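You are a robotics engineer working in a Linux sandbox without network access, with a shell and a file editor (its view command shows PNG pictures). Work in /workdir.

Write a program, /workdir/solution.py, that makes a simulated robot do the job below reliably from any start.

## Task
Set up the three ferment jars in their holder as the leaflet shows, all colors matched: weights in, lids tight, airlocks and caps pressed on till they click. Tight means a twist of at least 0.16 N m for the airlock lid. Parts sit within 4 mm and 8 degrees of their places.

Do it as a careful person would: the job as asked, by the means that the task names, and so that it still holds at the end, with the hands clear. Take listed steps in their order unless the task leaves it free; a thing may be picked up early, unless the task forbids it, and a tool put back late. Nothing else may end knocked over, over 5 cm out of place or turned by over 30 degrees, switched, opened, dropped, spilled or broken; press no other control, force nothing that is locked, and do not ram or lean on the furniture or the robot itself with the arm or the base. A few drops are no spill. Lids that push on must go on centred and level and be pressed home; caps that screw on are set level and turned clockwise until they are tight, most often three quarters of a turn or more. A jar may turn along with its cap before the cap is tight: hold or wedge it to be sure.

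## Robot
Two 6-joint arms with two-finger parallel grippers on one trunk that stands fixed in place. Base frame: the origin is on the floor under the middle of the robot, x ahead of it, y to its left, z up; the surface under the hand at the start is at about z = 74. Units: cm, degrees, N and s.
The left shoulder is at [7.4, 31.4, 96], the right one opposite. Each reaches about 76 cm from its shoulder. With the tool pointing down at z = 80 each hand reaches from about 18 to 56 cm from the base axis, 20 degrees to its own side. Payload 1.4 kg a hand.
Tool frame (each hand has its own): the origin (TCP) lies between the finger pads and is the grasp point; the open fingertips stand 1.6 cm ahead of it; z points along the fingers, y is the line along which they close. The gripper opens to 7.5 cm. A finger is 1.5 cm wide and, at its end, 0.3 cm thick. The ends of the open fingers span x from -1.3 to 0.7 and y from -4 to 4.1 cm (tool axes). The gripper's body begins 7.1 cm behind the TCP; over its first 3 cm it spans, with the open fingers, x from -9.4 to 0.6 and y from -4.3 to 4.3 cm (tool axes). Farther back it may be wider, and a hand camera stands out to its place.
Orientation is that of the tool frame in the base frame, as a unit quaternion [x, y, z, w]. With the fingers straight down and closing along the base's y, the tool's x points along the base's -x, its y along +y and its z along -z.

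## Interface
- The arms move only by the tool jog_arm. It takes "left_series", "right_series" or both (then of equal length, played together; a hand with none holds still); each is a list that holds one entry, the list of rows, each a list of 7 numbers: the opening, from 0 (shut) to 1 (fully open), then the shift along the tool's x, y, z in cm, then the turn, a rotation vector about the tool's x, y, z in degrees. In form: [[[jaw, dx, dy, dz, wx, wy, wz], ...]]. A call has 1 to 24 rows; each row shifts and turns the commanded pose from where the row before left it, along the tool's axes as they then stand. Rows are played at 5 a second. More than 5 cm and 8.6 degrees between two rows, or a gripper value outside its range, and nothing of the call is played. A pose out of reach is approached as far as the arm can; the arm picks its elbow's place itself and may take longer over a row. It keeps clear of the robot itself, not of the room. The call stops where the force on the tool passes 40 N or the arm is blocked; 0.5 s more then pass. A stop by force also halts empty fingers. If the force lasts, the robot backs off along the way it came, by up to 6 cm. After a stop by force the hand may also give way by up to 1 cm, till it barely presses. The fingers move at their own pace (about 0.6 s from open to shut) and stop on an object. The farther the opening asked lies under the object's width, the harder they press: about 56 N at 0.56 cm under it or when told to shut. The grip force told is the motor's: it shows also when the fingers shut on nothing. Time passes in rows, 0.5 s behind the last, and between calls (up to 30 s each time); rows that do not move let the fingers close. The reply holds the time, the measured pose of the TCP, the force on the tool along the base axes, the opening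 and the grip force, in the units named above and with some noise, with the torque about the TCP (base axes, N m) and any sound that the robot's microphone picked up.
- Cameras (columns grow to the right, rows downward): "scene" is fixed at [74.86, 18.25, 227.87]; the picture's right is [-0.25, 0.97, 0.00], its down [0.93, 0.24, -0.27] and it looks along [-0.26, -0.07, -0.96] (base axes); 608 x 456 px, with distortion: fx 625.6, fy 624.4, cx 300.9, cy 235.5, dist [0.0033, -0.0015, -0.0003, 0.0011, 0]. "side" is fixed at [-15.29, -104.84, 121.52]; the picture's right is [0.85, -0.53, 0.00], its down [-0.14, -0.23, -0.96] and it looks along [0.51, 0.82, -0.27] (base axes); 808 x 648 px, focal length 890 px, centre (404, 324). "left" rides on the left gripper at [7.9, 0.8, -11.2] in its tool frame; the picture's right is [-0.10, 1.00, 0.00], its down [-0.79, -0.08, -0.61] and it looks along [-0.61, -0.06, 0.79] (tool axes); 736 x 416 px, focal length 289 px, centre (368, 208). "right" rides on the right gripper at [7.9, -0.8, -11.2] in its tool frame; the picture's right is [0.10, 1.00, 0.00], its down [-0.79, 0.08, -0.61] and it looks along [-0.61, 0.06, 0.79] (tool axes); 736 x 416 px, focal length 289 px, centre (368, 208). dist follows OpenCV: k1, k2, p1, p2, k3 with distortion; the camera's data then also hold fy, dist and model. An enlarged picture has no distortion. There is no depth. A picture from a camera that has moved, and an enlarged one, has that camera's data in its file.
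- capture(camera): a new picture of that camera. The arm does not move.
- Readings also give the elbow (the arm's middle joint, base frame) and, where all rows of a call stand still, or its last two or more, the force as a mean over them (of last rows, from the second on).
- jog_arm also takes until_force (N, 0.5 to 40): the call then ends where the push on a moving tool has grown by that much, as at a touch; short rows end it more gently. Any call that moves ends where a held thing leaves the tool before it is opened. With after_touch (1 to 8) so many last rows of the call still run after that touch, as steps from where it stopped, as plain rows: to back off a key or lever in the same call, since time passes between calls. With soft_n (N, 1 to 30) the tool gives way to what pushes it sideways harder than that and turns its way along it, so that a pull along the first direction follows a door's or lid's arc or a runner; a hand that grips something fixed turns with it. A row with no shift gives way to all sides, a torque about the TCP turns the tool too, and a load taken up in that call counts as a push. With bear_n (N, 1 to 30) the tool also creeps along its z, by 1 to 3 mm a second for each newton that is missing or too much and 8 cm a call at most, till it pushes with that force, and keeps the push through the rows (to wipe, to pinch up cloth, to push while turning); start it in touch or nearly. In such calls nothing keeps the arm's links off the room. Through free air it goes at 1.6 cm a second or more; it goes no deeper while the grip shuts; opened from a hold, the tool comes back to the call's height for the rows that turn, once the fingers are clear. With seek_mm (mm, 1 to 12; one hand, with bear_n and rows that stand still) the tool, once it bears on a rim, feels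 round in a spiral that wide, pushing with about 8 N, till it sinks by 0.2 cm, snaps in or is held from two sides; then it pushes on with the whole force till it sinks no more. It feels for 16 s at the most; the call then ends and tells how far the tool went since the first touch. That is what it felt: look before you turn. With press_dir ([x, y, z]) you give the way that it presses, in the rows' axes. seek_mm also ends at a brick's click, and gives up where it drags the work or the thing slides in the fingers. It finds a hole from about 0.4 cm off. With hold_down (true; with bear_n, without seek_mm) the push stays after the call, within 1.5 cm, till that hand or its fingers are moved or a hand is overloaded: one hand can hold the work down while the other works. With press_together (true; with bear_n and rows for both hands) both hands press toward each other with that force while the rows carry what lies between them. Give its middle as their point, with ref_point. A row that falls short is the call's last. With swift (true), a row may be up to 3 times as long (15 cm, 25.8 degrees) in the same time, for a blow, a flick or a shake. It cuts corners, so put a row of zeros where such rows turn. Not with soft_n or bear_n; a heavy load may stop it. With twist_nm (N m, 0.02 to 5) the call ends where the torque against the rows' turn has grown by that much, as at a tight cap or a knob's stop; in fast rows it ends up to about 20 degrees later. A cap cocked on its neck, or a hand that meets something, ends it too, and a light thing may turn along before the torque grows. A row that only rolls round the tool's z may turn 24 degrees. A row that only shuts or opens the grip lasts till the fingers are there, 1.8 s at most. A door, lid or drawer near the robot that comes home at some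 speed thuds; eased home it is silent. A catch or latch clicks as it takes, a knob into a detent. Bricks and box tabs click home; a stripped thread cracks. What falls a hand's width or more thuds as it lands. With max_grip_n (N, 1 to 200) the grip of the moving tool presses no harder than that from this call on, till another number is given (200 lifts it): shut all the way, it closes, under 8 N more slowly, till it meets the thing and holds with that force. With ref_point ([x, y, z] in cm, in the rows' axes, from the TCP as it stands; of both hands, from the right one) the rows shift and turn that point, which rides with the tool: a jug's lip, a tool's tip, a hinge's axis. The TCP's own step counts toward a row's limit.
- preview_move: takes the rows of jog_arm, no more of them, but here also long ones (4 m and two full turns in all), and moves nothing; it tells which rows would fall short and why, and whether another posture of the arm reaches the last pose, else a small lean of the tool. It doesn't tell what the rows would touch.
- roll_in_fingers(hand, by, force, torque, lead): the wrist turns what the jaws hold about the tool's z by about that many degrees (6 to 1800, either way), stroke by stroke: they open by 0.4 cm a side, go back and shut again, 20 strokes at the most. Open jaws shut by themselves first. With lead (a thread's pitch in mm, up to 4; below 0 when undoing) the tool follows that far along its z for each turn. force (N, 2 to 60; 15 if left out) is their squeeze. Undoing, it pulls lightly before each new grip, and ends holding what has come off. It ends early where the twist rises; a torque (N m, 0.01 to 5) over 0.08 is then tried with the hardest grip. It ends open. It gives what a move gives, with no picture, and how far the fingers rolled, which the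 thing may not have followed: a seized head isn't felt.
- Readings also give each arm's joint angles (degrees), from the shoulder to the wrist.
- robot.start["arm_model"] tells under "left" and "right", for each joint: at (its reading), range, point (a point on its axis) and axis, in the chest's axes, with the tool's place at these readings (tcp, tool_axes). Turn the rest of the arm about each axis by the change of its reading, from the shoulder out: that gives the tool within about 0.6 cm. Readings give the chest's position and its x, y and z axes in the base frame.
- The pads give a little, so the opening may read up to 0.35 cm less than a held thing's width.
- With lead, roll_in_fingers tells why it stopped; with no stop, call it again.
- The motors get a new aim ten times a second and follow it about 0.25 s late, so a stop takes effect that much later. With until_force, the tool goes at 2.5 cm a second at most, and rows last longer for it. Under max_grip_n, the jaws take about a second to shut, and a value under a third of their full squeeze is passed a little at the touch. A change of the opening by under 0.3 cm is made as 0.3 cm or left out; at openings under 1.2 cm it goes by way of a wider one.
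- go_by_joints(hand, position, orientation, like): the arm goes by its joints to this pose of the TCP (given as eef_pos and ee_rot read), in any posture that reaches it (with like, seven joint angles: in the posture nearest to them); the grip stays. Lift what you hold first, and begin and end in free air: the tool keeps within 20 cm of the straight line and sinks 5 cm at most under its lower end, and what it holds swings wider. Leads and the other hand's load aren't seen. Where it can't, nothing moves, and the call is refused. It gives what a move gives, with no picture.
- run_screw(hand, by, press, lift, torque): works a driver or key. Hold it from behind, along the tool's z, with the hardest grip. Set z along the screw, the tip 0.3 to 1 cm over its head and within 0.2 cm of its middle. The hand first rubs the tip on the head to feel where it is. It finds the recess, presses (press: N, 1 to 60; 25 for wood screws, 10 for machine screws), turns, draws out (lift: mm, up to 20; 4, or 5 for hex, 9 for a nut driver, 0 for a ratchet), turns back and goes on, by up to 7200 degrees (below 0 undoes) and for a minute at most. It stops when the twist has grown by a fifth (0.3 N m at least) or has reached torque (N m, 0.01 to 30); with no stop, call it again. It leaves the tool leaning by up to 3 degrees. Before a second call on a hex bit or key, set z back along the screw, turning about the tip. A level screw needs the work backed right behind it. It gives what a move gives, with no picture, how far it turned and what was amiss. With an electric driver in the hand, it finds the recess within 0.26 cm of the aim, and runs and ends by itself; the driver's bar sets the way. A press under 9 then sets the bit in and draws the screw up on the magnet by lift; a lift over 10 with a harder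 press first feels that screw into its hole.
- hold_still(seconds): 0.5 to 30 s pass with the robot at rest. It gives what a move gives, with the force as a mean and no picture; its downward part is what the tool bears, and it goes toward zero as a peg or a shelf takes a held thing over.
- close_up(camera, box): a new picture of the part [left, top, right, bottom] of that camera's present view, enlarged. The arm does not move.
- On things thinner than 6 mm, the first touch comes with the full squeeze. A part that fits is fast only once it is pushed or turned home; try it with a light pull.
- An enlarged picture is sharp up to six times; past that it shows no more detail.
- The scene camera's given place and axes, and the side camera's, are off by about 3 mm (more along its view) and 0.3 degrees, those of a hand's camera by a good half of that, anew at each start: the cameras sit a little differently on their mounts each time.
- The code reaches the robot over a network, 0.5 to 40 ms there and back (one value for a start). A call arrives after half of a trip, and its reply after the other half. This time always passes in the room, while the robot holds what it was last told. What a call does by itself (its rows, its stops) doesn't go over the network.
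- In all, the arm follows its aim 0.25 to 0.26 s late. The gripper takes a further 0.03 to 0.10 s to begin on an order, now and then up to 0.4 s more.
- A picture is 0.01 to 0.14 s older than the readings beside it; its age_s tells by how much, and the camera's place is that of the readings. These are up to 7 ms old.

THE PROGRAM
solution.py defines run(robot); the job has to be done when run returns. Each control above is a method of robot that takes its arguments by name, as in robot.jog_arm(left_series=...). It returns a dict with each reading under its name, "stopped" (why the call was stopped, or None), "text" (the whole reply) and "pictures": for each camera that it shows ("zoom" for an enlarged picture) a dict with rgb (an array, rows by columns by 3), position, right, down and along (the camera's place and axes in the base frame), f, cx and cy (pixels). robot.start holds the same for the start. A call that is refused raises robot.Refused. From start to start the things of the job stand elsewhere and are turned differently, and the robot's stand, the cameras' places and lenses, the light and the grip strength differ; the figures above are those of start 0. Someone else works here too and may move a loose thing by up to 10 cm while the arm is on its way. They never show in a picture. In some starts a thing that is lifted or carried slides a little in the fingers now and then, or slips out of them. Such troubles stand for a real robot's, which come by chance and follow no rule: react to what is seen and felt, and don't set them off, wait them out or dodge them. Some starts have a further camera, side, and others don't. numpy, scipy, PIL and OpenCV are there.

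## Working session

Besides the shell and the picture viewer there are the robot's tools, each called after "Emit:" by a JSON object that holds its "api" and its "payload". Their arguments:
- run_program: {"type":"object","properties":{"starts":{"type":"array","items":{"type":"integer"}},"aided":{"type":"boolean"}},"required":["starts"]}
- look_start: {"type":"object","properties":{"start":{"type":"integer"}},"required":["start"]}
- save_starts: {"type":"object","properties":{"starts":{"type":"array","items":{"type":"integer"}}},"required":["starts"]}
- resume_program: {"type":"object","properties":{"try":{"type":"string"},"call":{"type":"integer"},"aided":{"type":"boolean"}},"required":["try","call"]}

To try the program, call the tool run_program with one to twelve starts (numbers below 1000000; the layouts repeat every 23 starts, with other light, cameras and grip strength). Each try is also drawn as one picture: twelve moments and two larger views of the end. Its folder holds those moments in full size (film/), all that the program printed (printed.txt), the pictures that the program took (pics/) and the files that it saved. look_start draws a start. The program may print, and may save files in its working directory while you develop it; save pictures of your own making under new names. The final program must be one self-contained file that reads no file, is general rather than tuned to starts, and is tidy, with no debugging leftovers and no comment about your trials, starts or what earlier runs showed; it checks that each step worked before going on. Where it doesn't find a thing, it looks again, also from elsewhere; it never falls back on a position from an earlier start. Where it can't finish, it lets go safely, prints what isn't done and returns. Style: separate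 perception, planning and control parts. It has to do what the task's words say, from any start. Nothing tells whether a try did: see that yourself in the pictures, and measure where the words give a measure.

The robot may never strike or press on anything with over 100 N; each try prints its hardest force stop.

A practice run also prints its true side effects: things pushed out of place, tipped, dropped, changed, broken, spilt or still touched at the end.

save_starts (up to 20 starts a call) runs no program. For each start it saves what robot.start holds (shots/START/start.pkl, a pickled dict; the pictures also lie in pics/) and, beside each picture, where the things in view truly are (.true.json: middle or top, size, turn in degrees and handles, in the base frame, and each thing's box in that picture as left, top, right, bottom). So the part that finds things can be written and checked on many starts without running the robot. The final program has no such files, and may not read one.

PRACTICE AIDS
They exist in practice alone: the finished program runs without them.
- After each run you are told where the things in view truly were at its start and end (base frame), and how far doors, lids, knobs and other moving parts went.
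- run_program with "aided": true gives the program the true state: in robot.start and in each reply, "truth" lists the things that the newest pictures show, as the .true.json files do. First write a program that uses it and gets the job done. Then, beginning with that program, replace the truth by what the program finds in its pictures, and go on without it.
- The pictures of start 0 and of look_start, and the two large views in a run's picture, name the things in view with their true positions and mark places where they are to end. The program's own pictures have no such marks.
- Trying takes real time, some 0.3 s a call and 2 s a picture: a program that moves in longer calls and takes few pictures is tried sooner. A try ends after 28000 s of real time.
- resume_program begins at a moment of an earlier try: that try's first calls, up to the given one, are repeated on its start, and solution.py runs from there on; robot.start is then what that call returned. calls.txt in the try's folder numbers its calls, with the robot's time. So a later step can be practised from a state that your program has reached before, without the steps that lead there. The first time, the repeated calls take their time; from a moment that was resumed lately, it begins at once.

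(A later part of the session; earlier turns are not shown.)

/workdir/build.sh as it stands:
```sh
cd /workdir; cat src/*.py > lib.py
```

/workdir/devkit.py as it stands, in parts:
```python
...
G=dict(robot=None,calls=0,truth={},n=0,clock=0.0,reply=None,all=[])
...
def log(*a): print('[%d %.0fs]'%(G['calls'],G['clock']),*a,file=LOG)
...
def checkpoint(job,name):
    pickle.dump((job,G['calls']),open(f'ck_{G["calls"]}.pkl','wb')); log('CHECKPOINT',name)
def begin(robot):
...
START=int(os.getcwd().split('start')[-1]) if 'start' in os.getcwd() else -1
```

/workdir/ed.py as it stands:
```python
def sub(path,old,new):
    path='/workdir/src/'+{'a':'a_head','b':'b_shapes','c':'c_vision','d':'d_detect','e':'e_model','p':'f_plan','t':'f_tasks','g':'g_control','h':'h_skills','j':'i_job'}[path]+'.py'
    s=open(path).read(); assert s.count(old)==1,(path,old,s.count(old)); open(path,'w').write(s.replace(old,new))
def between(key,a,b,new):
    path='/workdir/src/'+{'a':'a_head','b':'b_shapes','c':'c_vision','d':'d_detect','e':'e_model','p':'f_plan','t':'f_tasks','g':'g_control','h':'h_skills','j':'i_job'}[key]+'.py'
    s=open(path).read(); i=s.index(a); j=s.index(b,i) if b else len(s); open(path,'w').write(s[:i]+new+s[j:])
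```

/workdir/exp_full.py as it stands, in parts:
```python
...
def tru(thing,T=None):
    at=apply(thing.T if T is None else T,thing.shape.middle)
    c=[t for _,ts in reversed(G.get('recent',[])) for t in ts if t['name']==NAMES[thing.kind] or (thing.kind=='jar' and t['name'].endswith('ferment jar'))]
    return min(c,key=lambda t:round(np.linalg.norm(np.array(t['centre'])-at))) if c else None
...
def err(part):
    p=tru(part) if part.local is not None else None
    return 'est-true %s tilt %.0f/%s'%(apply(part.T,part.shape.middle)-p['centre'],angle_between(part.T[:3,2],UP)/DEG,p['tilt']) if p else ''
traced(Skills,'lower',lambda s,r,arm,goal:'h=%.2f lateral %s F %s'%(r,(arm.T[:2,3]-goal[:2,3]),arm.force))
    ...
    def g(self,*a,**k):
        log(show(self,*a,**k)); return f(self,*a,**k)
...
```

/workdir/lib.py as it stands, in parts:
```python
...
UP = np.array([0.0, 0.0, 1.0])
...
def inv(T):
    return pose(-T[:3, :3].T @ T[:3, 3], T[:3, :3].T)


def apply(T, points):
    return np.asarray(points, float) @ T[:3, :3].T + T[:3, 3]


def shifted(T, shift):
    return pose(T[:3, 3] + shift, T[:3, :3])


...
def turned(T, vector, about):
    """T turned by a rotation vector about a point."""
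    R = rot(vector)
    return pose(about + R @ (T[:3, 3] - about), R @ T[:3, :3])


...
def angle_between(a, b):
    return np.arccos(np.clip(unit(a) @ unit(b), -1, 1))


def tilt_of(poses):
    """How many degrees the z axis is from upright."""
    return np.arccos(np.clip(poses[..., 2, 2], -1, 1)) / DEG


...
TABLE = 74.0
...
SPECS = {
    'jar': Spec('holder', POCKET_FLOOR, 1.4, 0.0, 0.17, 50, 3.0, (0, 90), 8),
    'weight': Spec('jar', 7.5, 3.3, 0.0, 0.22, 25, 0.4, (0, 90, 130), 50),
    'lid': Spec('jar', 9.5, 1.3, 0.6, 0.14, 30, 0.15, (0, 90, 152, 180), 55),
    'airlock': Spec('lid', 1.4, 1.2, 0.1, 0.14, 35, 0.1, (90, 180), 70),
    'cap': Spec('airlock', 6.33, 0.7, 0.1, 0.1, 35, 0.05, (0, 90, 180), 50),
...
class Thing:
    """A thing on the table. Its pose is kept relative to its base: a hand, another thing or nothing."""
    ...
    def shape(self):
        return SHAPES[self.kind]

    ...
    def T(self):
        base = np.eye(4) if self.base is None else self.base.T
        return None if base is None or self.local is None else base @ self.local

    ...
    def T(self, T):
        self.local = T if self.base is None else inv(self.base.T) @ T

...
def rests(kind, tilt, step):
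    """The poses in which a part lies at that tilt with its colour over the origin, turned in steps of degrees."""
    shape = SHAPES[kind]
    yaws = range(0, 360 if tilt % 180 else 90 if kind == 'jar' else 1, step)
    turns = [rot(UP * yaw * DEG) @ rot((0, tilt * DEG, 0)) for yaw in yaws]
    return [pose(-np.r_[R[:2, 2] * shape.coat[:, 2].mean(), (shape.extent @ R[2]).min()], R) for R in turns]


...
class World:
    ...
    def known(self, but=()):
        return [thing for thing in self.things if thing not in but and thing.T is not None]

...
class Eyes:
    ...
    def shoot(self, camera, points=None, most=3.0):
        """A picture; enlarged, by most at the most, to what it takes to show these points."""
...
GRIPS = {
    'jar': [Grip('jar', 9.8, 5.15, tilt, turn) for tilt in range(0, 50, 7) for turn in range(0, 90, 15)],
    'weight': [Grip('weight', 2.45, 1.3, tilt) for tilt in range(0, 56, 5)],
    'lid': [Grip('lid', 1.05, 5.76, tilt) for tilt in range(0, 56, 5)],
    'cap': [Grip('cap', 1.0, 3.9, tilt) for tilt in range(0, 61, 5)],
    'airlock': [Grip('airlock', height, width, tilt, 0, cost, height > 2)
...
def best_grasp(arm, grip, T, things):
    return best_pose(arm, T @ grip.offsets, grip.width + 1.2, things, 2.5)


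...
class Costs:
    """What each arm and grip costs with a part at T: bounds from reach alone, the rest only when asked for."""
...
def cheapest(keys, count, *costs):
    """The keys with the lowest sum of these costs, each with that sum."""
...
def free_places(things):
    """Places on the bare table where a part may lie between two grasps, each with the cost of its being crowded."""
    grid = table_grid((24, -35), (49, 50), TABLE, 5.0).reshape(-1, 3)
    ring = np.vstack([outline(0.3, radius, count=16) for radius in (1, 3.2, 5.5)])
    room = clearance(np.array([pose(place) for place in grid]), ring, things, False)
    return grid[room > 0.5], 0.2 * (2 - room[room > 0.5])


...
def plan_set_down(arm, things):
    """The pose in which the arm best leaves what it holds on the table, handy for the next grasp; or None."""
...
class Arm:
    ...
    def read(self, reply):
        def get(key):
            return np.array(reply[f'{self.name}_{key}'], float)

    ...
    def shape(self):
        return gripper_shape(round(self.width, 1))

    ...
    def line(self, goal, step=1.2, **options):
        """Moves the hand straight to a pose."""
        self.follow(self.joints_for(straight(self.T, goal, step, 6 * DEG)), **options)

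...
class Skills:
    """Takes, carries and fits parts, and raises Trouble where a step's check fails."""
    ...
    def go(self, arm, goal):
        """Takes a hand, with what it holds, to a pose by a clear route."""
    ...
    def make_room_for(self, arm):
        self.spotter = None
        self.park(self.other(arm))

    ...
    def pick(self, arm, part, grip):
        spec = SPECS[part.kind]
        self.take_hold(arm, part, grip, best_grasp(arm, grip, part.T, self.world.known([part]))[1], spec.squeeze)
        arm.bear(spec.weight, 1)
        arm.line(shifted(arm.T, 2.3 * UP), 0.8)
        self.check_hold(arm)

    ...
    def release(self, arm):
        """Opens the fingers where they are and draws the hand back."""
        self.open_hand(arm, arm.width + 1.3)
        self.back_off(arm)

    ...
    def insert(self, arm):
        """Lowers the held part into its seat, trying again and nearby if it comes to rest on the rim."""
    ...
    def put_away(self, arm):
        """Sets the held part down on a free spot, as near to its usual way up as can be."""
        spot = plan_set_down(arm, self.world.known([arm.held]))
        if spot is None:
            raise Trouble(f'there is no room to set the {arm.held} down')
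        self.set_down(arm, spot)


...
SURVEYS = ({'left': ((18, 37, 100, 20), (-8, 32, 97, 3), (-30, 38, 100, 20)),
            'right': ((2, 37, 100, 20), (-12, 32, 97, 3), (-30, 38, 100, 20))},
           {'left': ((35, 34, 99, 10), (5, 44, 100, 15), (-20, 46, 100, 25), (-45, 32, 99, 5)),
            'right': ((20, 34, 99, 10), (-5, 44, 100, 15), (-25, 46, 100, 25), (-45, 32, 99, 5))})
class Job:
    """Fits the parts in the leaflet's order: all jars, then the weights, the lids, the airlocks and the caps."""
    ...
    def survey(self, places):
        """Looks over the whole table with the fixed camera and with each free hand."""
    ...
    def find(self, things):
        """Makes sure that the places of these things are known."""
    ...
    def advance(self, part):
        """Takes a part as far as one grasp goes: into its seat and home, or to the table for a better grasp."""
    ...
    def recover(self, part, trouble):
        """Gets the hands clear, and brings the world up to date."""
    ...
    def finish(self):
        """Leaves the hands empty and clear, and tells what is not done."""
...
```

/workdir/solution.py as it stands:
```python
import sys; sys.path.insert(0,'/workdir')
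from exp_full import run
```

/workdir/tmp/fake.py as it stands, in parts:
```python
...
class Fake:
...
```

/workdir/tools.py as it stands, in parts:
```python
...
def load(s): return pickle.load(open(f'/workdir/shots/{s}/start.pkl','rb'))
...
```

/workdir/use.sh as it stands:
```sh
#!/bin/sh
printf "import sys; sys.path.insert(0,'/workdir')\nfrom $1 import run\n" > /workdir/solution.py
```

View /workdir/tmp/a.png

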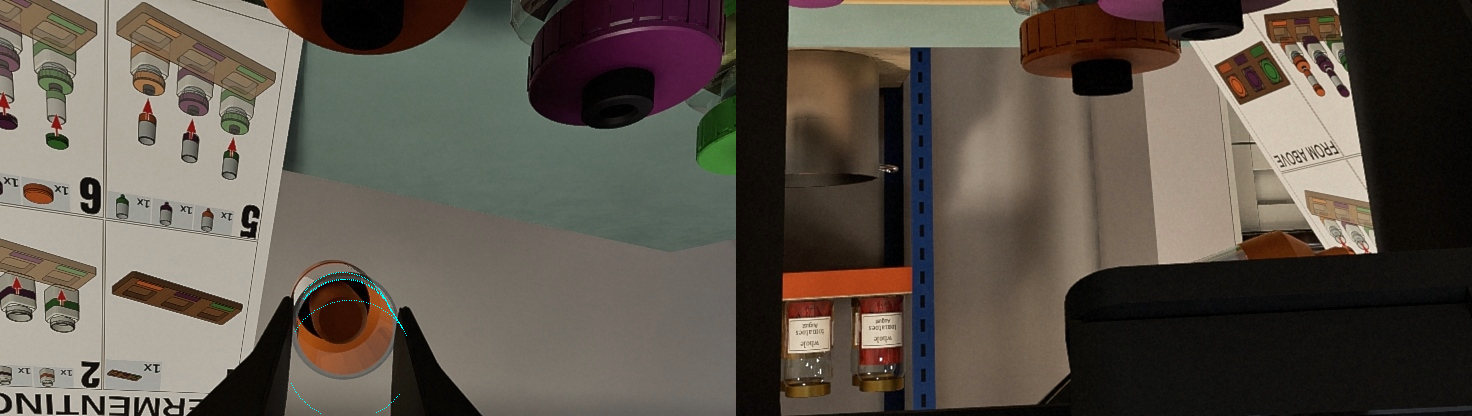

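```bash
cd /workdir && cat > exp_upset.py <<'E'
from exp_full import *
_rel=lib.releases
def upset(job,part,target):
    w,sk=job.world,job.skills; things=w.known([part])
    grips=[g for g in GRIPS[part.kind] if g.tilt>=(45 if part.kind!='jar' else 20)]
    picks=Costs(job.arms,grips,part.T,lambda arm,grip:best_grasp(arm,grip,part.T,things)[0])
    found=cheapest(picks.bounds,1,picks)
    if not found: return False
    arm,grip=found[0][1]; sk.pick(arm,part,grip)
    def rel(kind,local,width):
        h,c=_rel(kind,local,width); return h,np.abs(tilt_of(h@local)-target)/10
    lib.releases=rel
    try: spot=plan_set_down(arm,things)
    finally: lib.releases=_rel
    log('UPSET',part,'tilt %.0f'%tilt_of(spot),spot[:3,3])
    sk.make_room_for(arm); sk.go(arm,shifted(spot@inv(part.local),0.5*UP)); sk.release(arm); part.lose(fallen=True); part.tried.clear()
    return True
_ss=Skills.set_down
def ss(self,arm,spot):
    part=arm.held; log('  spot tilt %.0f hand %.0f'%(tilt_of(spot),180-tilt_of(spot@inv(part.local)))); _ss(self,arm,spot); log('  after',part,err(part))
Skills.set_down=ss
def run(robot):
    job,resumed=begin(robot); w=job.world; G['on']=False
    k=START%3; parts=[w.parts['jar'][k],w.parts['lid'][(k+1)%3],w.parts['cap'][(k+2)%3],w.parts['weight'][k]]
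    try:
        if not resumed:
            job.find([w.holder,*parts])
            for part in parts:
                try: upset(job,part,{'jar':45,'weight':110}.get(part.kind,130))
                except Trouble as t:
                    log('PRINT upset',t)
                    with contextlib.suppress(Trouble): job.recover(part,t)
        job.survey(SURVEYS[0]); 
        for part in parts: log('FOUND',part,None if part.local is None else part.T[:3,3],err(part))
        checkpoint(job,'found')
        for part in parts:
            for _ in range(4):
                if G['clock']>560: return
                try:
                    if part.local is None:
                        job.find([part]); log('FOUND',part,part.T[:3,3],err(part))
                    if part.base is None:
                        job.eyes.shoot(job.eyes.scene,apply(part.T,3*part.shape.corners),6); p=tru(part); log('STATE',part,err(part))
                        if p and part.kind=='cap' and abs(p['tilt']-tilt_of(part.T))>150:
                            log('FLIP by truth'); part.T=turned(part.T,(np.pi,0,0),apply(part.T,part.shape.middle))
                        if not part.overturned: break
                        job.advance(part)
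                    else: job.skills.put_away(part.base)
                except Trouble as t:
                    log('PRINT',part,t)
                    with contextlib.suppress(Trouble): job.recover(part,t)
    except Exception: log(traceback.format_exc()); raise
    finally: job.finish()
E
sed -i 's/^def run(robot):\n    job,resumed/XX/' exp_full.py && cat > tmp/fake2.py <<'E'
"""Dry run of righting on the kinematic stand-in."""
import sys; A=sys.argv[1:]; sys.argv=sys.argv[:1]
exec(open('/workdir/tmp/fake.py').read())
lib.colour_lead=lambda *a:1
for s in A:
    R=Fake(); job=R.job=Job(R); w=job.world
    for t,P in zip(w.things,pickle.load(open(f'/workdir/tmp/world{s}.pkl','rb'))): t.T=P
    def lower(arm,goal,f=job.skills.lower): f(arm,goal); arm.line(goal); return 0
    job.skills.lower=lower
    rng=np.random.default_rng(int(s.rstrip('t')))
    def lose(self,fallen=False):
        t=tilt_of(self.T); sp=SPECS[self.kind]; end=0 if t<sp.tipping else min(sp.tilts[1:],key=lambda o:abs(o-t))
        self.T=shifted(min(rests(self.kind,end,5),key=lambda T:angle_between(T[:3,2],self.T[:3,2])),np.r_[self.T[:2,3],TABLE])
    Thing.lose=lose
    for kind,tilt in (('jar',90),('jar',90),('lid',180),('lid',152),('cap',180),('weight',130)):
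        part=w.parts[kind][1]; keep=part.T; part.tried.clear(); t0=time.time()
        places,_=free_places(w.known([part])); ways=rests(kind,tilt,15)
        part.T=shifted(ways[rng.integers(len(ways))],places[rng.integers(len(places))]+(rng.uniform(0,6),0,0)); out=[f'{kind} {tilt} at {part.T[:2,3].round()} axis {part.T[:2,2].round(1)}']
        for _ in range(5):
            if not part.overturned: break
            try: job.advance(part); out.append('%.0f@%s'%(tilt_of(part.T),part.T[:2,3].round()))
            except Trouble as t:
                out.append(str(t))
                for a in job.arms:
                    if a.held: job.skills.release(a)
        print(s,*out,'%.0fs'%(time.time()-t0),flush=True); part.T=keep
E
(python tmp/fake2.py 23 25 28 > tmp/o1.txt 2>&1 & python tmp/fake2.py 24 27 32 > tmp/o2.txt 2>&1; wait); cat tmp/o1.txt tmp/o2.txt
```

```text
23 jar 90 at [27. 30.] axis [1. 0.] 0@[34. 26.] 2s
23 jar 90 at [ 30. -35.] axis [0. 1.] 2@[29. -5.] 2s
23 lid 180 at [ 39. -35.] axis [0. 0.] 90@[ 34. -34.] 5@[ 34. -36.] 3s
23 lid 152 at [ 31. -10.] axis [-0.3 -0.3] 91@[ 29. -10.] 0@[29. -5.] 3s
23 cap 180 at [ 33. -25.] axis [0. 0.] 90@[30. -5.] 0@[ 29. -10.] 3s
23 weight 130 at [31. -4.] axis [-0.  -0.8] 0@[ 29. -10.] 2s
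25 jar 90 at [ 34. -20.] axis [-1.  0.] 90@[ 36. -19.] 2@[29. -0.] 3s
25 jar 90 at [ 30. -20.] axis [0.3 1. ] 1@[28. -0.] 2s
25 lid 180 at [ 35. -25.] axis [0. 0.] 91@[29.  0.] 0@[29. -5.] 3s
25 lid 152 at [ 38. -15.] axis [0.5 0. ] 92@[29.  0.] 0@[29. -5.] 3s
25 cap 180 at [50. 50.] axis [0. 0.] 91@[34. 50.] 0@[34. 50.] 3s
25 weight 130 at [ 33. -16.] axis [0.4 0.7] 0@[29.  5.] 2s
28 jar 90 at [38. 39.] axis [-0.7 -0.7] 0@[34. 26.] 3s
28 jar 90 at [33. 30.] axis [ 0.3 -1. ] 2@[29. -5.] 2s
28 lid 180 at [ 51. -35.] axis [0. 0.] 91@[ 39. -35.] 0@[ 39. -35.] 3s
28 lid 152 at [ 34. -10.] axis [0.5 0.1] 0@[29.  5.] 2s
28 cap 180 at [37. 35.] axis [0. 0.] 99@[34. 30.] 9@[28. -5.] 3s
28 weight 130 at [31. 31.] axis [ 0.2 -0.7] 0@[29. -5.] 1s
24 jar 90 at [ 40. -19.] axis [-0.7  0.7] 2@[29.  5.] 2s
24 jar 90 at [42.  5.] axis [-0. -1.] 1@[28. -5.] 2s
24 lid 180 at [ 37. -10.] axis [0. 0.] 91@[29.  5.] 0@[29. -5.] 4s
24 lid 152 at [40.  0.] axis [-0.5 -0.1] 0@[29. -5.] 1s
24 cap 180 at [33. 45.] axis [0. 0.] 99@[34. 45.] 0@[34. 50.] 3s
24 weight 130 at [34. 40.] axis [-0.7  0.4] 0@[34. 40.] 4s
27 jar 90 at [45. 25.] axis [1. 0.] 89@[31. 50.] 1@[35. 50.] 3s
27 jar 90 at [ 31. -29.] axis [ 1.  -0.3] 0@[ 39. -34.] 1s
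27 lid 180 at [34.  0.] axis [0. 0.] 95@[29. -5.] 0@[29.  5.] 3s
27 lid 152 at [35. 30.] axis [ 0.4 -0.2] 0@[34. 40.] 1s
27 cap 180 at [ 31. -35.] axis [0. 0.] 90@[ 39. -35.] 0@[ 39. -35.] 3s
27 weight 130 at [31. 50.] axis [ 0.7 -0.2] 0@[34. 50.] 2s
32 jar 90 at [ 34. -21.] axis [ 0.7 -0.7] 0@[ 34. -19.] 2s
32 jar 90 at [41. -8.] axis [-0.9  0.5] 1@[28.  5.] 2s
32 lid 180 at [35. 20.] axis [0. 0.] 91@[29. -0.] 0@[29.  5.] 4s
32 lid 152 at [33. 35.] axis [-0.2 -0.4] 0@[34. 35.] 2s
32 cap 180 at [34. 50.] axis [0. 0.] 99@[34. 50.] 0@[34. 49.] 4s
32 weight 130 at [40.  0.] axis [ 0.7 -0.4] 0@[29. -5.] 2s
```

```bash
cd /workdir && python - <<'E'
import sys; sys.path.insert(0,'/workdir')
from ed import sub
sub('t',"end = usual if abs(tilt - usual) <= spec.tipping else min(others, key=lambda other: abs(other - tilt))","end = usual if abs(tilt - usual) <= spec.tipping else min([other for other in others if other > tilt - 3] or others[-1:])")
E
sh build.sh; python tmp/fake2.py 28 24 | grep -E "cap|lid"; ./use.sh exp_upset; python -c "import solution"
```

```text
28 lid 180 at [ 51. -35.] axis [0. 0.] 91@[ 39. -35.] 0@[ 39. -35.] 3s
28 lid 152 at [ 34. -10.] axis [0.5 0.1] 0@[29.  5.] 1s
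28 cap 180 at [37. 35.] axis [0. 0.] 92@[34. 30.] 1@[28. -5.] 3s
24 lid 180 at [ 37. -10.] axis [0. 0.] 91@[29.  5.] 0@[29. -5.] 3s
24 lid 152 at [40.  0.] axis [-0.5 -0.1] 0@[29. -5.] 1s
24 cap 180 at [33. 45.] axis [0. 0.] 92@[34. 45.] 0@[34. 50.] 3s
```

Emit:
{"api": "run_program", "payload": {"starts": [130,131,132,133,134,135,136,137,138,139,140,141], "aided": true}}

```text
start 130: the program ran to its end; ended at 679 s after 266 calls; force stops 0; side effects: none; picture: runs/025_start130/film.png
truly, at the start (base frame, cm): jar holder middle [47.4, 18.8, 74.9], turned -5.0 degrees; cabbage ferment jar middle [61.2, 43.7, 79.9], turned -170.0 degrees; pickling weight middle [39.8, 58.2, 76.1], turned -105.0 degrees; beet ferment jar middle [59.4, 29.4, 79.8], turned 12.0 degrees; pickling weight middle [40.4, 46.6, 76.2], turned -4.0 degrees; carrot ferment jar middle [47.6, 51.3, 80.2], turned -10.0 degrees; pickling weight middle [50.1, 33.1, 76.2], turned -89.0 degrees; airlock lid middle [49.0, -25.5, 76.1], turned 90.0 degrees; airlock middle [57.0, -10.8, 76.4], turned 87.0 degrees; airlock cap middle [41.0, -16.5, 75.5], turned 90.0 degrees; airlock lid middle [53.6, -4.0, 76.1], turned -21.0 degrees; airlock middle [57.0, -16.5, 78.7], turned 90.0 degrees; airlock cap middle [41.0, -25.5, 75.5], turned 90.0 degrees; airlock lid middle [49.0, -16.5, 76.1], turned 90.0 degrees; airlock middle [57.0, -25.5, 78.7], turned 90.0 degrees; airlock cap middle [41.0, -7.5, 75.5], turned 90.0 degrees
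truly, at the end (base frame, cm): jar holder middle [47.4, 18.8, 74.9], turned -5.0 degrees; cabbage ferment jar middle [61.2, 43.7, 79.9], turned -170.0 degrees; pickling weight middle [39.8, 58.2, 76.1], turned -105.0 degrees; beet ferment jar middle [30.5, 50.9, 79.4], turned 114.0 degrees; pickling weight middle [29.7, 44.7, 75.3], turned -112.0 degrees; carrot ferment jar middle [47.6, 51.3, 80.2], turned -10.0 degrees; pickling weight middle [50.1, 33.1, 76.2], turned -89.0 degrees; airlock lid middle [49.0, -25.5, 76.1], turned 90.0 degrees; airlock middle [57.0, -10.7, 76.4], turned 80.0 degrees; airlock cap middle [33.7, 38.6, 74.7], turned 120.0 degrees; airlock lid middle [53.6, -4.0, 76.1], turned -21.0 degrees; airlock middle [57.0, -16.5, 78.7], turned 90.0 degrees; airlock cap middle [41.0, -25.5, 75.5], turned 90.0 degrees; airlock lid middle [29.9, -5.5, 76.9], turned -32.0 degrees; airlock middle [57.0, -25.5, 78.7], turned 90.0 degrees; airlock cap middle [41.0, -7.5, 75.5], turned 90.0 degrees
Not done: green jar, purple jar, orange jar, weight, weight, weight, green lid, purple lid, orange lid, green airlock, purple airlock, orange airlock, green cap, purple cap, orange cap.

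start 131: the program ran to its end; ended at 455 s after 195 calls; force stops 0; side effects: none; picture: runs/025_start131/film.png
truly, at the start (base frame, cm): jar holder middle [48.1, 15.4, 74.9], turned -174.0 degrees; cabbage ferment jar middle [61.9, 43.8, 79.8], turned 14.0 degrees; pickling weight middle [58.5, 56.7, 76.2], turned -93.0 degrees; beet ferment jar middle [56.1, 35.2, 80.2], turned 71.0 degrees; pickling weight middle [42.7, 40.8, 76.2], turned 160.0 degrees; carrot ferment jar middle [50.8, 52.2, 80.2], turned -3.0 degrees; pickling weight middle [44.8, 32.8, 76.2], turned 85.0 degrees; airlock lid middle [49.0, -25.5, 76.1], turned 90.0 degrees; airlock middle [57.5, -11.3, 76.4], turned -68.0 degrees; airlock cap middle [58.1, -2.9, 75.3], turned -138.0 degrees; airlock lid middle [49.0, -7.5, 76.1], turned 90.0 degrees; airlock middle [57.0, -16.5, 78.7], turned 90.0 degrees; airlock cap middle [39.6, -27.4, 75.5], turned -97.0 degrees; airlock lid middle [49.0, -16.5, 76.1], turned 90.0 degrees; airlock middle [57.0, -25.5, 78.7], turned 90.0 degrees; airlock cap middle [40.4, -10.5, 75.5], turned 123.0 degrees
truly, at the end (base frame, cm): jar holder middle [48.1, 15.4, 74.9], turned -174.0 degrees; cabbage ferment jar middle [61.9, 43.8, 79.8], turned 14.0 degrees; pickling weight middle [58.5, 56.7, 76.2], turned -93.0 degrees; beet ferment jar middle [56.1, 35.2, 80.2], turned 71.0 degrees; pickling weight middle [42.7, 40.8, 76.2], turned 160.0 degrees; carrot ferment jar middle [24.7, 52.0, 76.9], turned 116.0 degrees; pickling weight middle [28.5, -0.7, 75.4], turned 28.0 degrees; airlock lid middle [33.8, -35.8, 75.3], turned 57.0 degrees; airlock middle [57.6, -11.6, 76.4], turned -72.0 degrees; airlock cap middle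 [58.1, -2.9, 75.3], turned -138.0 degrees; airlock lid middle [49.0, -7.5, 76.1], turned 90.0 degrees; airlock middle [57.0, -16.5, 78.7], turned 90.0 degrees; airlock cap middle [30.0, 36.8, 74.7], turned 54.0 degrees; airlock lid middle [49.0, -16.5, 76.1], turned 90.0 degrees; airlock middle [57.0, -25.5, 78.7], turned 90.0 degrees; airlock cap middle [40.4, -10.5, 75.5], turned 123.0 degrees
Not done: green jar, purple jar, orange jar, weight, weight, weight, green lid, purple lid, orange lid, green airlock, purple airlock, orange airlock, green cap, purple cap, orange cap.

start 132: the program ran to its end; ended at 596 s after 235 calls; force stops 0; side effects: none; picture: runs/025_start132/film.png
truly, at the start (base frame, cm): jar holder middle [41.2, 6.5, 74.9], turned 8.0 degrees; cabbage ferment jar middle [59.8, 40.4, 79.9], turned -8.0 degrees; pickling weight middle [47.0, 46.6, 76.2], turned 49.0 degrees; beet ferment jar middle [57.0, 32.0, 80.2], turned 65.0 degrees; pickling weight middle [43.7, 35.6, 76.2], turned 98.0 degrees; carrot ferment jar middle [57.9, 53.6, 79.9], turned -157.0 degrees; pickling weight middle [40.7, 26.0, 76.1], turned 18.0 degrees; airlock lid middle [52.0, -32.1, 76.1], turned -75.0 degrees; airlock middle [66.6, -15.7, 75.6], turned 157.0 degrees; airlock cap middle [41.0, -21.5, 75.5], turned 90.0 degrees; airlock lid middle [49.0, -12.5, 76.1], turned 90.0 degrees; airlock middle [57.0, -21.5, 78.7], turned 90.0 degrees; airlock cap middle [39.9, -27.4, 75.5], turned 146.0 degrees; airlock lid middle [49.0, -21.5, 76.1], turned 90.0 degrees; airlock middle [58.9, -27.4, 76.4], turned 72.0 degrees; airlock cap middle [40.7, -14.4, 75.5], turned 39.0 degrees
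truly, at the end (base frame, cm): jar holder middle [41.2, 6.5, 74.9], turned 8.0 degrees; cabbage ferment jar middle [22.6, 52.1, 76.9], turned 140.0 degrees; pickling weight middle [47.0, 46.6, 76.2], turned 49.0 degrees; beet ferment jar middle [57.0, 32.0, 80.2], turned 65.0 degrees; pickling weight middle [43.7, 35.6, 76.2], turned 98.0 degrees; carrot ferment jar middle [57.9, 53.6, 79.9], turned -157.0 degrees; pickling weight middle [29.9, 34.3, 75.4], turned 155.0 degrees; airlock lid middle [52.0, -32.1, 76.1], turned -75.0 degrees; airlock middle [66.6, -15.7, 75.6], turned 157.0 degrees; airlock cap middle [41.0, -21.5, 75.5], turned 90.0 degrees; airlock lid middle [43.6, 20.5, 75.3], turned 119.0 degrees; airlock middle [57.0, -21.5, 78.7], turned 90.0 degrees; airlock cap middle [39.9, -27.4, 75.5], turned 146.0 degrees; airlock lid middle [49.0, -21.5, 76.1], turned 90.0 degrees; airlock middle [58.9, -27.4, 76.4], turned 72.0 degrees; airlock cap middle [32.7, 24.6, 74.7], turned 53.0 degrees
Not done: green jar, purple jar, orange jar, weight, weight, weight, green lid, purple lid, orange lid, green airlock, purple airlock, orange airlock, green cap, purple cap, orange cap.

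start 133: the program ran to its end; ended at 580 s after 202 calls; force stops 0; side effects: none; picture: runs/025_start133/film.png
truly, at the start (base frame, cm): jar holder middle [42.5, 11.5, 74.9], turned 146.0 degrees; cabbage ferment jar middle [53.6, 40.0, 80.2], turned 110.0 degrees; pickling weight middle [41.7, 50.7, 76.2], turned -109.0 degrees; beet ferment jar middle [54.8, 31.8, 80.2], turned -93.0 degrees; pickling weight middle [45.4, 37.4, 76.2], turned -39.0 degrees; carrot ferment jar middle [50.5, 49.8, 80.2], turned -105.0 degrees; pickling weight middle [48.1, 28.4, 76.2], turned 85.0 degrees; airlock lid middle [48.0, -28.3, 76.1], turned 87.0 degrees; airlock middle [56.9, -10.7, 78.7], turned 87.0 degrees; airlock cap middle [40.4, -19.0, 75.5], turned 87.0 degrees; airlock lid middle [48.9, -10.4, 76.1], turned 87.0 degrees; airlock middle [63.7, -20.1, 75.6], turned -1.0 degrees; airlock cap middle [40.0, -28.0, 75.5], turned 87.0 degrees; airlock lid middle [48.4, -19.3, 76.1], turned 87.0 degrees; airlock middle [64.0, -31.1, 75.6], turned 177.0 degrees; airlock cap middle [39.0, -12.7, 75.5], turned -150.0 degrees
truly, at the end (base frame, cm): jar holder middle [42.5, 11.5, 74.9], turned 146.0 degrees; cabbage ferment jar middle [53.6, 40.0, 80.2], turned 110.0 degrees; pickling weight middle [41.7, 50.7, 76.2], turned -109.0 degrees; beet ferment jar middle [28.5, 4.0, 79.4], turned 149.0 degrees; pickling weight middle [45.4, 37.4, 76.2], turned -39.0 degrees; carrot ferment jar middle [50.5, 49.8, 80.2], turned -105.0 degrees; pickling weight middle [27.7, 42.4, 75.4], turned -14.0 degrees; airlock lid middle [48.0, -28.4, 76.1], turned 87.0 degrees; airlock middle [56.9, -10.8, 78.7], turned 87.0 degrees; airlock cap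 middle [28.9, 37.0, 74.7], turned -94.0 degrees; airlock lid middle [48.9, -10.4, 76.1], turned 87.0 degrees; airlock middle [63.7, -20.1, 75.6], turned -1.0 degrees; airlock cap middle [40.0, -28.0, 75.5], turned 87.0 degrees; airlock lid middle [26.7, -11.0, 75.3], turned 106.0 degrees; airlock middle [64.0, -31.1, 75.6], turned 177.0 degrees; airlock cap middle [39.1, -12.7, 75.5], turned -150.0 degrees
Not done: green jar, purple jar, orange jar, weight, weight, weight, green lid, purple lid, orange lid, green airlock, purple airlock, orange airlock, green cap, purple cap, orange cap.

start 134: the program ran to its end; ended at 610 s after 226 calls; force stops 0; side effects: none; picture: runs/025_start134/film.png
truly, at the start (base frame, cm): jar holder middle [51.6, 17.5, 74.9], turned -93.0 degrees; cabbage ferment jar middle [58.7, 49.7, 80.2], turned 63.0 degrees; pickling weight middle [47.2, 63.1, 76.0], turned 135.0 degrees; beet ferment jar middle [59.5, 39.9, 80.2], turned -91.0 degrees; pickling weight middle [48.7, 48.2, 76.2], turned 88.0 degrees; carrot ferment jar middle [59.6, 57.9, 80.2], turned -91.0 degrees; pickling weight middle [47.9, 41.6, 76.2], turned 40.0 degrees; airlock lid middle [54.0, -20.5, 76.1], turned 90.0 degrees; airlock middle [63.6, -5.4, 76.4], turned 94.0 degrees; airlock cap middle [46.0, -13.8, 75.5], turned -4.0 degrees; airlock lid middle [54.0, -2.5, 76.1], turned 90.0 degrees; airlock middle [60.3, 8.1, 75.6], turned -51.0 degrees; airlock cap middle [46.0, -20.5, 75.5], turned 90.0 degrees; airlock lid middle [54.0, -11.5, 76.1], turned 90.0 degrees; airlock middle [70.1, -13.0, 75.6], turned -4.0 degrees; airlock cap middle [47.1, -5.5, 75.5], turned 95.0 degrees
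truly, at the end (base frame, cm): jar holder middle [51.6, 17.5, 74.9], turned -93.0 degrees; cabbage ferment jar middle [58.7, 49.7, 80.2], turned 63.0 degrees; pickling weight middle [36.0, 19.5, 75.3], turned -172.0 degrees; beet ferment jar middle [59.5, 39.9, 80.2], turned -91.0 degrees; pickling weight middle [48.7, 48.2, 76.2], turned 88.0 degrees; carrot ferment jar middle [33.6, 50.2, 79.4], turned -122.0 degrees; pickling weight middle [47.9, 41.6, 76.2], turned 40.0 degrees; airlock lid middle [38.3, -34.6, 75.3], turned 133.0 degrees; airlock middle [63.6, -5.4, 76.4], turned 93.0 degrees; airlock cap middle [46.0, -13.8, 75.5], turned -4.0 degrees; airlock lid middle [54.0, -2.5, 76.1], turned 90.0 degrees; airlock middle [60.3, 8.1, 75.6], turned -51.0 degrees; airlock cap middle [31.7, 26.9, 74.7], turned -141.0 degrees; airlock lid middle [54.0, -11.5, 76.1], turned 90.0 degrees; airlock middle [70.1, -13.0, 75.6], turned -4.0 degrees; airlock cap middle [47.1, -5.5, 75.5], turned 95.0 degrees
Not done: green jar, purple jar, orange jar, weight, weight, weight, green lid, purple lid, orange lid, green airlock, purple airlock, orange airlock, green cap, purple cap, orange cap.

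start 135: the program did not end by itself; ended at 56 s after 20 calls; force stops 0; side effects: none; picture: runs/025_start135/film.png
truly, at the start (base frame, cm): jar holder middle [50.2, 4.0, 74.9], turned 0.0 degrees; cabbage ferment jar middle [56.9, 33.8, 80.2], turned 174.0 degrees; pickling weight middle [46.4, 48.8, 76.1], turned -97.0 degrees; beet ferment jar middle [57.7, 22.7, 80.2], turned -39.0 degrees; pickling weight middle [44.9, 36.8, 76.2], turned -124.0 degrees; carrot ferment jar middle [59.2, 46.9, 80.2], turned -2.0 degrees; pickling weight middle [45.3, 28.8, 76.2], turned 83.0 degrees; airlock lid middle [52.7, -36.2, 76.1], turned 88.0 degrees; airlock middle [64.3, -11.8, 75.6], turned 173.0 degrees; airlock cap middle [45.0, -27.0, 75.5], turned 88.0 degrees; airlock lid middle [53.2, -18.2, 76.1], turned 88.0 degrees; airlock middle [61.0, -27.4, 78.7], turned 88.0 degrees; airlock cap middle [44.7, -36.0, 75.5], turned 88.0 degrees; airlock lid middle [52.1, -26.2, 76.1], turned -67.0 degrees; airlock middle [60.4, -32.9, 76.4], turned -70.0 degrees; airlock cap middle [43.8, -17.6, 75.5], turned -22.0 degrees
truly, at the end (base frame, cm): jar holder middle [50.2, 4.0, 74.9], turned 0.0 degrees; cabbage ferment jar middle [56.9, 33.8, 80.2], turned 174.0 degrees; pickling weight middle [46.4, 48.8, 76.1], turned -97.0 degrees; beet ferment jar middle [57.7, 22.7, 80.2], turned -39.0 degrees; pickling weight middle [44.9, 36.8, 76.2], turned -124.0 degrees; carrot ferment jar middle [59.2, 46.9, 80.2], turned -2.0 degrees; pickling weight middle [45.3, 28.8, 76.2], turned 83.0 degrees; airlock lid middle [52.7, -36.2, 76.1], turned 88.0 degrees; airlock middle [64.3, -11.8, 75.6], turned 173.0 degrees; airlock cap middle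 [45.0, -27.0, 75.5], turned 88.0 degrees; airlock lid middle [53.2, -18.2, 76.1], turned 88.0 degrees; airlock middle [61.0, -27.4, 78.7], turned 88.0 degrees; airlock cap middle [44.7, -36.0, 75.5], turned 88.0 degrees; airlock lid middle [52.1, -26.2, 76.1], turned -67.0 degrees; airlock middle [60.4, -32.9, 76.4], turned -70.0 degrees; airlock cap middle [43.8, -17.6, 75.5], turned -22.0 degrees

start 136: the program ran to its end; ended at 568 s after 217 calls; force stops 0; side effects: none; picture: runs/025_start136/film.png
truly, at the start (base frame, cm): jar holder middle [52.9, 1.5, 74.9], turned 178.0 degrees; cabbage ferment jar middle [63.0, 22.3, 80.2], turned 150.0 degrees; pickling weight middle [48.3, 44.5, 76.2], turned 19.0 degrees; beet ferment jar middle [54.3, 26.5, 80.2], turned 95.0 degrees; pickling weight middle [66.2, 33.2, 75.4], turned -121.0 degrees; carrot ferment jar middle [59.9, 45.8, 80.2], turned 68.0 degrees; pickling weight middle [48.7, 35.6, 76.2], turned 33.0 degrees; airlock lid middle [51.8, -37.9, 76.1], turned 145.0 degrees; airlock middle [71.4, -15.2, 75.6], turned -170.0 degrees; airlock cap middle [46.0, -26.5, 75.5], turned 90.0 degrees; airlock lid middle [54.0, -17.5, 76.1], turned 90.0 degrees; airlock middle [63.5, -22.4, 76.4], turned 48.0 degrees; airlock cap middle [43.7, -35.8, 75.5], turned 117.0 degrees; airlock lid middle [54.0, -26.5, 76.1], turned 90.0 degrees; airlock middle [71.1, -32.1, 75.6], turned 177.0 degrees; airlock cap middle [44.4, -15.0, 75.5], turned -64.0 degrees
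truly, at the end (base frame, cm): jar holder middle [52.9, 1.5, 74.9], turned 178.0 degrees; cabbage ferment jar middle [63.0, 22.3, 80.2], turned 150.0 degrees; pickling weight middle [48.3, 44.5, 76.2], turned 19.0 degrees; beet ferment jar middle [30.0, 5.0, 79.4], turned -30.0 degrees; pickling weight middle [66.2, 33.2, 75.4], turned -121.0 degrees; carrot ferment jar middle [59.9, 45.8, 80.2], turned 68.0 degrees; pickling weight middle [36.2, 35.5, 75.3], turned 174.0 degrees; airlock lid middle [51.8, -37.9, 76.1], turned 145.0 degrees; airlock middle [71.4, -15.2, 75.6], turned -170.0 degrees; airlock cap middle [35.2, 15.3, 76.2], turned 149.0 degrees; airlock lid middle [54.0, -17.5, 76.1], turned 90.0 degrees; airlock middle [63.5, -22.4, 76.4], turned 48.0 degrees; airlock cap middle [43.7, -35.8, 75.5], turned 117.0 degrees; airlock lid middle [34.8, 14.7, 76.8], turned 149.0 degrees; airlock middle [71.1, -32.1, 75.6], turned 177.0 degrees; airlock cap middle [44.4, -15.0, 75.5], turned -64.0 degrees
Not done: green jar, purple jar, orange jar, weight, weight, weight, green lid, purple lid, orange lid, green airlock, purple airlock, orange airlock, green cap, purple cap, orange cap.

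start 137: the program ran to its end; ended at 651 s after 235 calls; force stops 0; side effects: none; picture: runs/025_start137/film.png
truly, at the start (base frame, cm): jar holder middle [43.5, 7.4, 74.9], turned -179.0 degrees; cabbage ferment jar middle [56.2, 37.7, 80.2], turned -96.0 degrees; pickling weight middle [45.0, 50.9, 76.2], turned 161.0 degrees; beet ferment jar middle [55.2, 28.8, 80.2], turned -96.0 degrees; pickling weight middle [45.9, 43.7, 76.2], turned -1.0 degrees; carrot ferment jar middle [59.8, 46.9, 80.2], turned 130.0 degrees; pickling weight middle [42.8, 34.8, 76.2], turned 72.0 degrees; airlock lid middle [47.8, -29.6, 76.1], turned 92.0 degrees; airlock middle [55.3, -11.4, 78.7], turned 92.0 degrees; airlock cap middle [39.5, -20.8, 75.5], turned 92.0 degrees; airlock lid middle [48.5, -11.1, 76.1], turned -118.0 degrees; airlock middle [55.5, -20.4, 78.7], turned 92.0 degrees; airlock cap middle [39.8, -29.8, 75.5], turned 92.0 degrees; airlock lid middle [47.5, -20.6, 76.1], turned 92.0 degrees; airlock middle [55.0, -25.1, 76.4], turned 74.0 degrees; airlock cap middle [39.3, -11.8, 75.5], turned 92.0 degrees
truly, at the end (base frame, cm): jar holder middle [43.5, 7.4, 74.9], turned -179.0 degrees; cabbage ferment jar middle [56.2, 37.7, 80.2], turned -96.0 degrees; pickling weight middle [45.0, 50.9, 76.2], turned 161.0 degrees; beet ferment jar middle [55.2, 28.8, 80.2], turned -96.0 degrees; pickling weight middle [45.9, 43.7, 76.2], turned -1.0 degrees; carrot ferment jar middle [29.4, 51.1, 79.4], turned -150.0 degrees; pickling weight middle [28.4, 38.4, 75.3], turned 72.0 degrees; airlock lid middle [29.8, -16.0, 76.9], turned -178.0 degrees; airlock middle [55.3, -11.4, 78.7], turned 92.0 degrees; airlock cap middle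 [39.5, -20.8, 75.5], turned 92.0 degrees; airlock lid middle [48.5, -11.1, 76.1], turned -118.0 degrees; airlock middle [55.5, -20.4, 78.7], turned 92.0 degrees; airlock cap middle [29.9, -15.4, 76.2], turned -178.0 degrees; airlock lid middle [47.5, -20.6, 76.1], turned 92.0 degrees; airlock middle [55.1, -24.9, 76.4], turned 67.0 degrees; airlock cap middle [39.3, -11.8, 75.5], turned 92.0 degrees
Not done: green jar, purple jar, orange jar, weight, weight, weight, green lid, purple lid, orange lid, green airlock, purple airlock, orange airlock, green cap, purple cap, orange cap.

start 138: the program ran to its end; ended at 692 s after 255 calls; force stops 0; side effects: none; picture: runs/025_start138/film.png
truly, at the start (base frame, cm): jar holder middle [42.8, 14.9, 74.9], turned 30.0 degrees; cabbage ferment jar middle [56.2, 45.2, 80.2], turned -157.0 degrees; pickling weight middle [46.1, 58.3, 76.0], turned -155.0 degrees; beet ferment jar middle [54.5, 35.5, 80.2], turned -90.0 degrees; pickling weight middle [41.3, 48.4, 76.2], turned 179.0 degrees; carrot ferment jar middle [54.5, 53.5, 80.2], turned -90.0 degrees; pickling weight middle [47.0, 35.2, 76.2], turned 109.0 degrees; airlock lid middle [49.0, -25.5, 76.1], turned 90.0 degrees; airlock middle [67.2, -11.1, 75.6], turned 177.0 degrees; airlock cap middle [39.0, -13.8, 75.5], turned 175.0 degrees; airlock lid middle [48.2, -5.2, 76.1], turned 9.0 degrees; airlock middle [41.3, -21.5, 76.4], turned 164.0 degrees; airlock cap middle [42.5, -27.5, 75.5], turned -3.0 degrees; airlock lid middle [49.0, -16.5, 76.1], turned 90.0 degrees; airlock middle [57.0, -25.5, 78.7], turned 90.0 degrees; airlock cap middle [39.3, -5.4, 75.5], turned 1.0 degrees
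truly, at the end (base frame, cm): jar holder middle [42.8, 14.9, 74.9], turned 30.0 degrees; cabbage ferment jar middle [22.2, 42.1, 76.9], turned -117.0 degrees; pickling weight middle [46.1, 58.3, 76.0], turned -155.0 degrees; beet ferment jar middle [54.5, 35.5, 80.2], turned -90.0 degrees; pickling weight middle [34.7, 40.7, 75.4], turned -140.0 degrees; carrot ferment jar middle [54.5, 53.5, 80.2], turned -90.0 degrees; pickling weight middle [47.0, 35.2, 76.2], turned 109.0 degrees; airlock lid middle [49.0, -25.5, 76.1], turned 90.0 degrees; airlock middle [67.2, -11.1, 75.6], turned 177.0 degrees; airlock cap middle [39.0, -13.8, 75.5], turned 175.0 degrees; airlock lid middle [29.7, -13.8, 75.3], turned 96.0 degrees; airlock middle [41.3, -21.5, 76.4], turned 164.0 degrees; airlock cap middle [42.5, -27.5, 75.5], turned -3.0 degrees; airlock lid middle [49.0, -16.5, 76.1], turned 90.0 degrees; airlock middle [57.0, -25.5, 78.7], turned 90.0 degrees; airlock cap middle [30.0, -14.4, 76.0], turned 41.0 degrees
Not done: green jar, purple jar, orange jar, weight, weight, weight, green lid, purple lid, orange lid, green airlock, purple airlock, orange airlock, green cap, purple cap, orange cap.

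start 139: the program crashed; ended at 304 s after 116 calls; force stops 0; side effects: none; picture: runs/025_start139/film.png
truly, at the start (base frame, cm): jar holder middle [46.8, 15.6, 74.9], turned -35.0 degrees; cabbage ferment jar middle [59.3, 49.0, 80.2], turned -7.0 degrees; pickling weight middle [46.1, 55.8, 76.2], turned 81.0 degrees; beet ferment jar middle [60.9, 38.4, 80.2], turned -27.0 degrees; pickling weight middle [45.2, 45.9, 76.2], turned -1.0 degrees; carrot ferment jar middle [56.7, 59.2, 80.0], turned -34.0 degrees; pickling weight middle [51.9, 38.2, 76.2], turned 91.0 degrees; airlock lid middle [53.5, -27.9, 76.1], turned 156.0 degrees; airlock middle [63.5, -3.9, 76.4], turned 97.0 degrees; airlock cap middle [46.0, -16.5, 75.5], turned 90.0 degrees; airlock lid middle [53.9, -6.2, 76.1], turned 135.0 degrees; airlock middle [62.0, -16.5, 78.7], turned 90.0 degrees; airlock cap middle [46.0, -25.5, 75.5], turned 90.0 degrees; airlock lid middle [54.0, -16.5, 76.1], turned 90.0 degrees; airlock middle [61.2, -21.6, 76.4], turned 87.0 degrees; airlock cap middle [46.0, -7.5, 75.5], turned 90.0 degrees
truly, at the end (base frame, cm): jar holder middle [46.8, 15.6, 74.9], turned -35.0 degrees; cabbage ferment jar middle [59.3, 49.0, 80.2], turned -7.0 degrees; pickling weight middle [46.1, 55.8, 76.2], turned 81.0 degrees; beet ferment jar middle [34.2, 50.2, 79.4], turned 121.0 degrees; pickling weight middle [45.2, 45.9, 76.2], turned -1.0 degrees; carrot ferment jar middle [56.7, 59.2, 80.0], turned -34.0 degrees; pickling weight middle [51.9, 38.2, 76.2], turned 91.0 degrees; airlock lid middle [53.5, -27.9, 76.1], turned 156.0 degrees; airlock middle [63.5, -3.9, 76.4], turned 97.0 degrees; airlock cap middle [37.0, 56.4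, 74.7], turned 8.0 degrees; airlock lid middle [53.9, -6.2, 76.1], turned 135.0 degrees; airlock middle [62.0, -16.5, 78.7], turned 90.0 degrees; airlock cap middle [46.0, -25.5, 75.5], turned 90.0 degrees; airlock lid middle [34.1, -25.2, 75.3], turned -169.0 degrees; airlock middle [61.2, -21.6, 76.4], turned 86.0 degrees; airlock cap middle [46.0, -7.5, 75.5], turned 90.0 degrees
Not done: green jar, purple jar, orange jar, weight, weight, weight, green lid, purple lid, orange lid, green airlock, purple airlock, orange airlock, green cap, purple cap, orange cap.
Traceback (most recent call last):
  File "/workdir/exp_upset.py", line 48, in run
    else: job.skills.put_away(part.base)
          ~~~~~~~~~~~~~~~~~~~^^^^^^^^^^^
  File "/workdir/lib.py", line 2465, in put_away
    spot = plan_set_down(arm, self.world.known([arm.held]))
  File "/workdir/lib.py", line 1798, in plan_set_down
    hands, costs = releases(part.kind, part.local, arm.grip.width)
                            ^^^^^^^^^
AttributeError: 'NoneType' object has no attribute 'kind'

start 140: the program ran to its end; ended at 525 s after 318 calls; force stops 0; side effects: none; picture: runs/025_start140/film.png
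truly, at the start (base frame, cm): jar holder middle [51.2, 5.8, 74.9], turned 14.0 degrees; cabbage ferment jar middle [66.7, 28.9, 79.8], turned -6.0 degrees; pickling weight middle [48.5, 38.5, 76.2], turned 90.0 degrees; beet ferment jar middle [59.5, 20.5, 80.2], turned -90.0 degrees; pickling weight middle [50.2, 30.0, 76.2], turned 165.0 degrees; carrot ferment jar middle [58.4, 41.8, 80.2], turned -110.0 degrees; pickling weight middle [51.7, 23.2, 76.2], turned -121.0 degrees; airlock lid middle [54.0, -40.5, 76.1], turned 90.0 degrees; airlock middle [61.9, -15.8, 75.8], turned 143.0 degrees; airlock cap middle [44.8, -30.5, 75.5], turned 110.0 degrees; airlock lid middle [54.0, -22.5, 76.1], turned 90.0 degrees; airlock middle [70.1, -27.7, 75.6], turned -176.0 degrees; airlock cap middle [45.8, -37.6, 75.5], turned -23.0 degrees; airlock lid middle [54.0, -31.5, 76.1], turned 90.0 degrees; airlock middle [64.8, -35.0, 76.3], turned -87.0 degrees; airlock cap middle [46.0, -22.5, 75.5], turned 90.0 degrees
truly, at the end (base frame, cm): jar holder middle [51.2, 5.8, 74.9], turned 14.0 degrees; cabbage ferment jar middle [66.7, 28.9, 79.8], turned -6.0 degrees; pickling weight middle [48.5, 38.5, 76.2], turned 90.0 degrees; beet ferment jar middle [59.5, 20.5, 80.2], turned -90.0 degrees; pickling weight middle [50.2, 30.0, 76.2], turned 165.0 degrees; carrot ferment jar middle [31.6, 48.0, 79.4], turned 45.0 degrees; pickling weight middle [35.1, -19.7, 75.4], turned -163.0 degrees; airlock lid middle [34.0, -8.5, 76.9], turned 61.0 degrees; airlock middle [61.9, -15.8, 75.8], turned 143.0 degrees; airlock cap middle [44.8, -30.5, 75.5], turned 110.0 degrees; airlock lid middle [54.0, -22.5, 76.1], turned 90.0 degrees; airlock middle [70.1, -27.7, 75.6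], turned -176.0 degrees; airlock cap middle [30.9, -1.1, 74.7], turned 126.0 degrees; airlock lid middle [54.0, -31.5, 76.1], turned 90.0 degrees; airlock middle [64.8, -35.0, 76.3], turned -87.0 degrees; airlock cap middle [46.0, -22.5, 75.5], turned 90.0 degrees
Not done: green jar, purple jar, orange jar, weight, weight, weight, green lid, purple lid, orange lid, green airlock, purple airlock, orange airlock, green cap, purple cap, orange cap.

start 141: the program ran to its end; ended at 546 s after 206 calls; force stops 0; side effects: none; picture: runs/025_start141/film.png
truly, at the start (base frame, cm): jar holder middle [41.0, 5.4, 74.9], turned 21.0 degrees; cabbage ferment jar middle [52.0, 33.1, 80.2], turned 154.0 degrees; pickling weight middle [43.3, 46.3, 76.2], turned -150.0 degrees; beet ferment jar middle [61.2, 29.0, 79.8], turned -5.0 degrees; pickling weight middle [61.2, 21.5, 75.4], turned -14.0 degrees; carrot ferment jar middle [51.8, 45.6, 80.2], turned -69.0 degrees; pickling weight middle [44.5, 36.9, 76.2], turned 92.0 degrees; airlock lid middle [49.0, -35.5, 76.1], turned 90.0 degrees; airlock middle [57.0, -17.5, 78.7], turned 90.0 degrees; airlock cap middle [40.1, -25.8, 75.5], turned 28.0 degrees; airlock lid middle [49.0, -17.5, 76.1], turned 90.0 degrees; airlock middle [57.0, -26.5, 78.7], turned 90.0 degrees; airlock cap middle [41.0, -35.5, 75.5], turned 90.0 degrees; airlock lid middle [49.0, -26.5, 76.1], turned 90.0 degrees; airlock middle [57.0, -35.5, 78.7], turned 90.0 degrees; airlock cap middle [42.0, -12.6, 75.2], turned 103.0 degrees
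truly, at the end (base frame, cm): jar holder middle [41.0, 5.4, 74.9], turned 21.0 degrees; cabbage ferment jar middle [28.8, 50.2, 79.4], turned -151.0 degrees; pickling weight middle [43.3, 46.3, 76.2], turned -150.0 degrees; beet ferment jar middle [61.3, 29.0, 79.8], turned -5.0 degrees; pickling weight middle [27.7, 13.5, 75.4], turned 122.0 degrees; carrot ferment jar middle [51.8, 45.6, 80.2], turned -69.0 degrees; pickling weight middle [44.5, 36.9, 76.2], turned 92.0 degrees; airlock lid middle [49.0, -35.5, 76.1], turned 90.0 degrees; airlock middle [57.0, -17.5, 78.7], turned 90.0 degrees; airlock cap middle [40.1, -25.8, 75.5], turned 28.0 degrees; airlock lid middle [29.1, -38.4, 75.3], turned 99.0 degrees; airlock middle [57.0, -26.5, 78.7], turned 90.0 degrees; airlock cap middle [41.0, -35.5, 75.5], turned 90.0 degrees; airlock lid middle [49.0, -26.5, 76.1], turned 90.0 degrees; airlock middle [57.0, -35.5, 78.7], turned 90.0 degrees; airlock cap middle [30.4, -16.7, 74.7], turned 101.0 degrees
Not done: green jar, purple jar, orange jar, weight, weight, weight, green lid, purple lid, orange lid, green airlock, purple airlock, orange airlock, green cap, purple cap, orange cap.
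```

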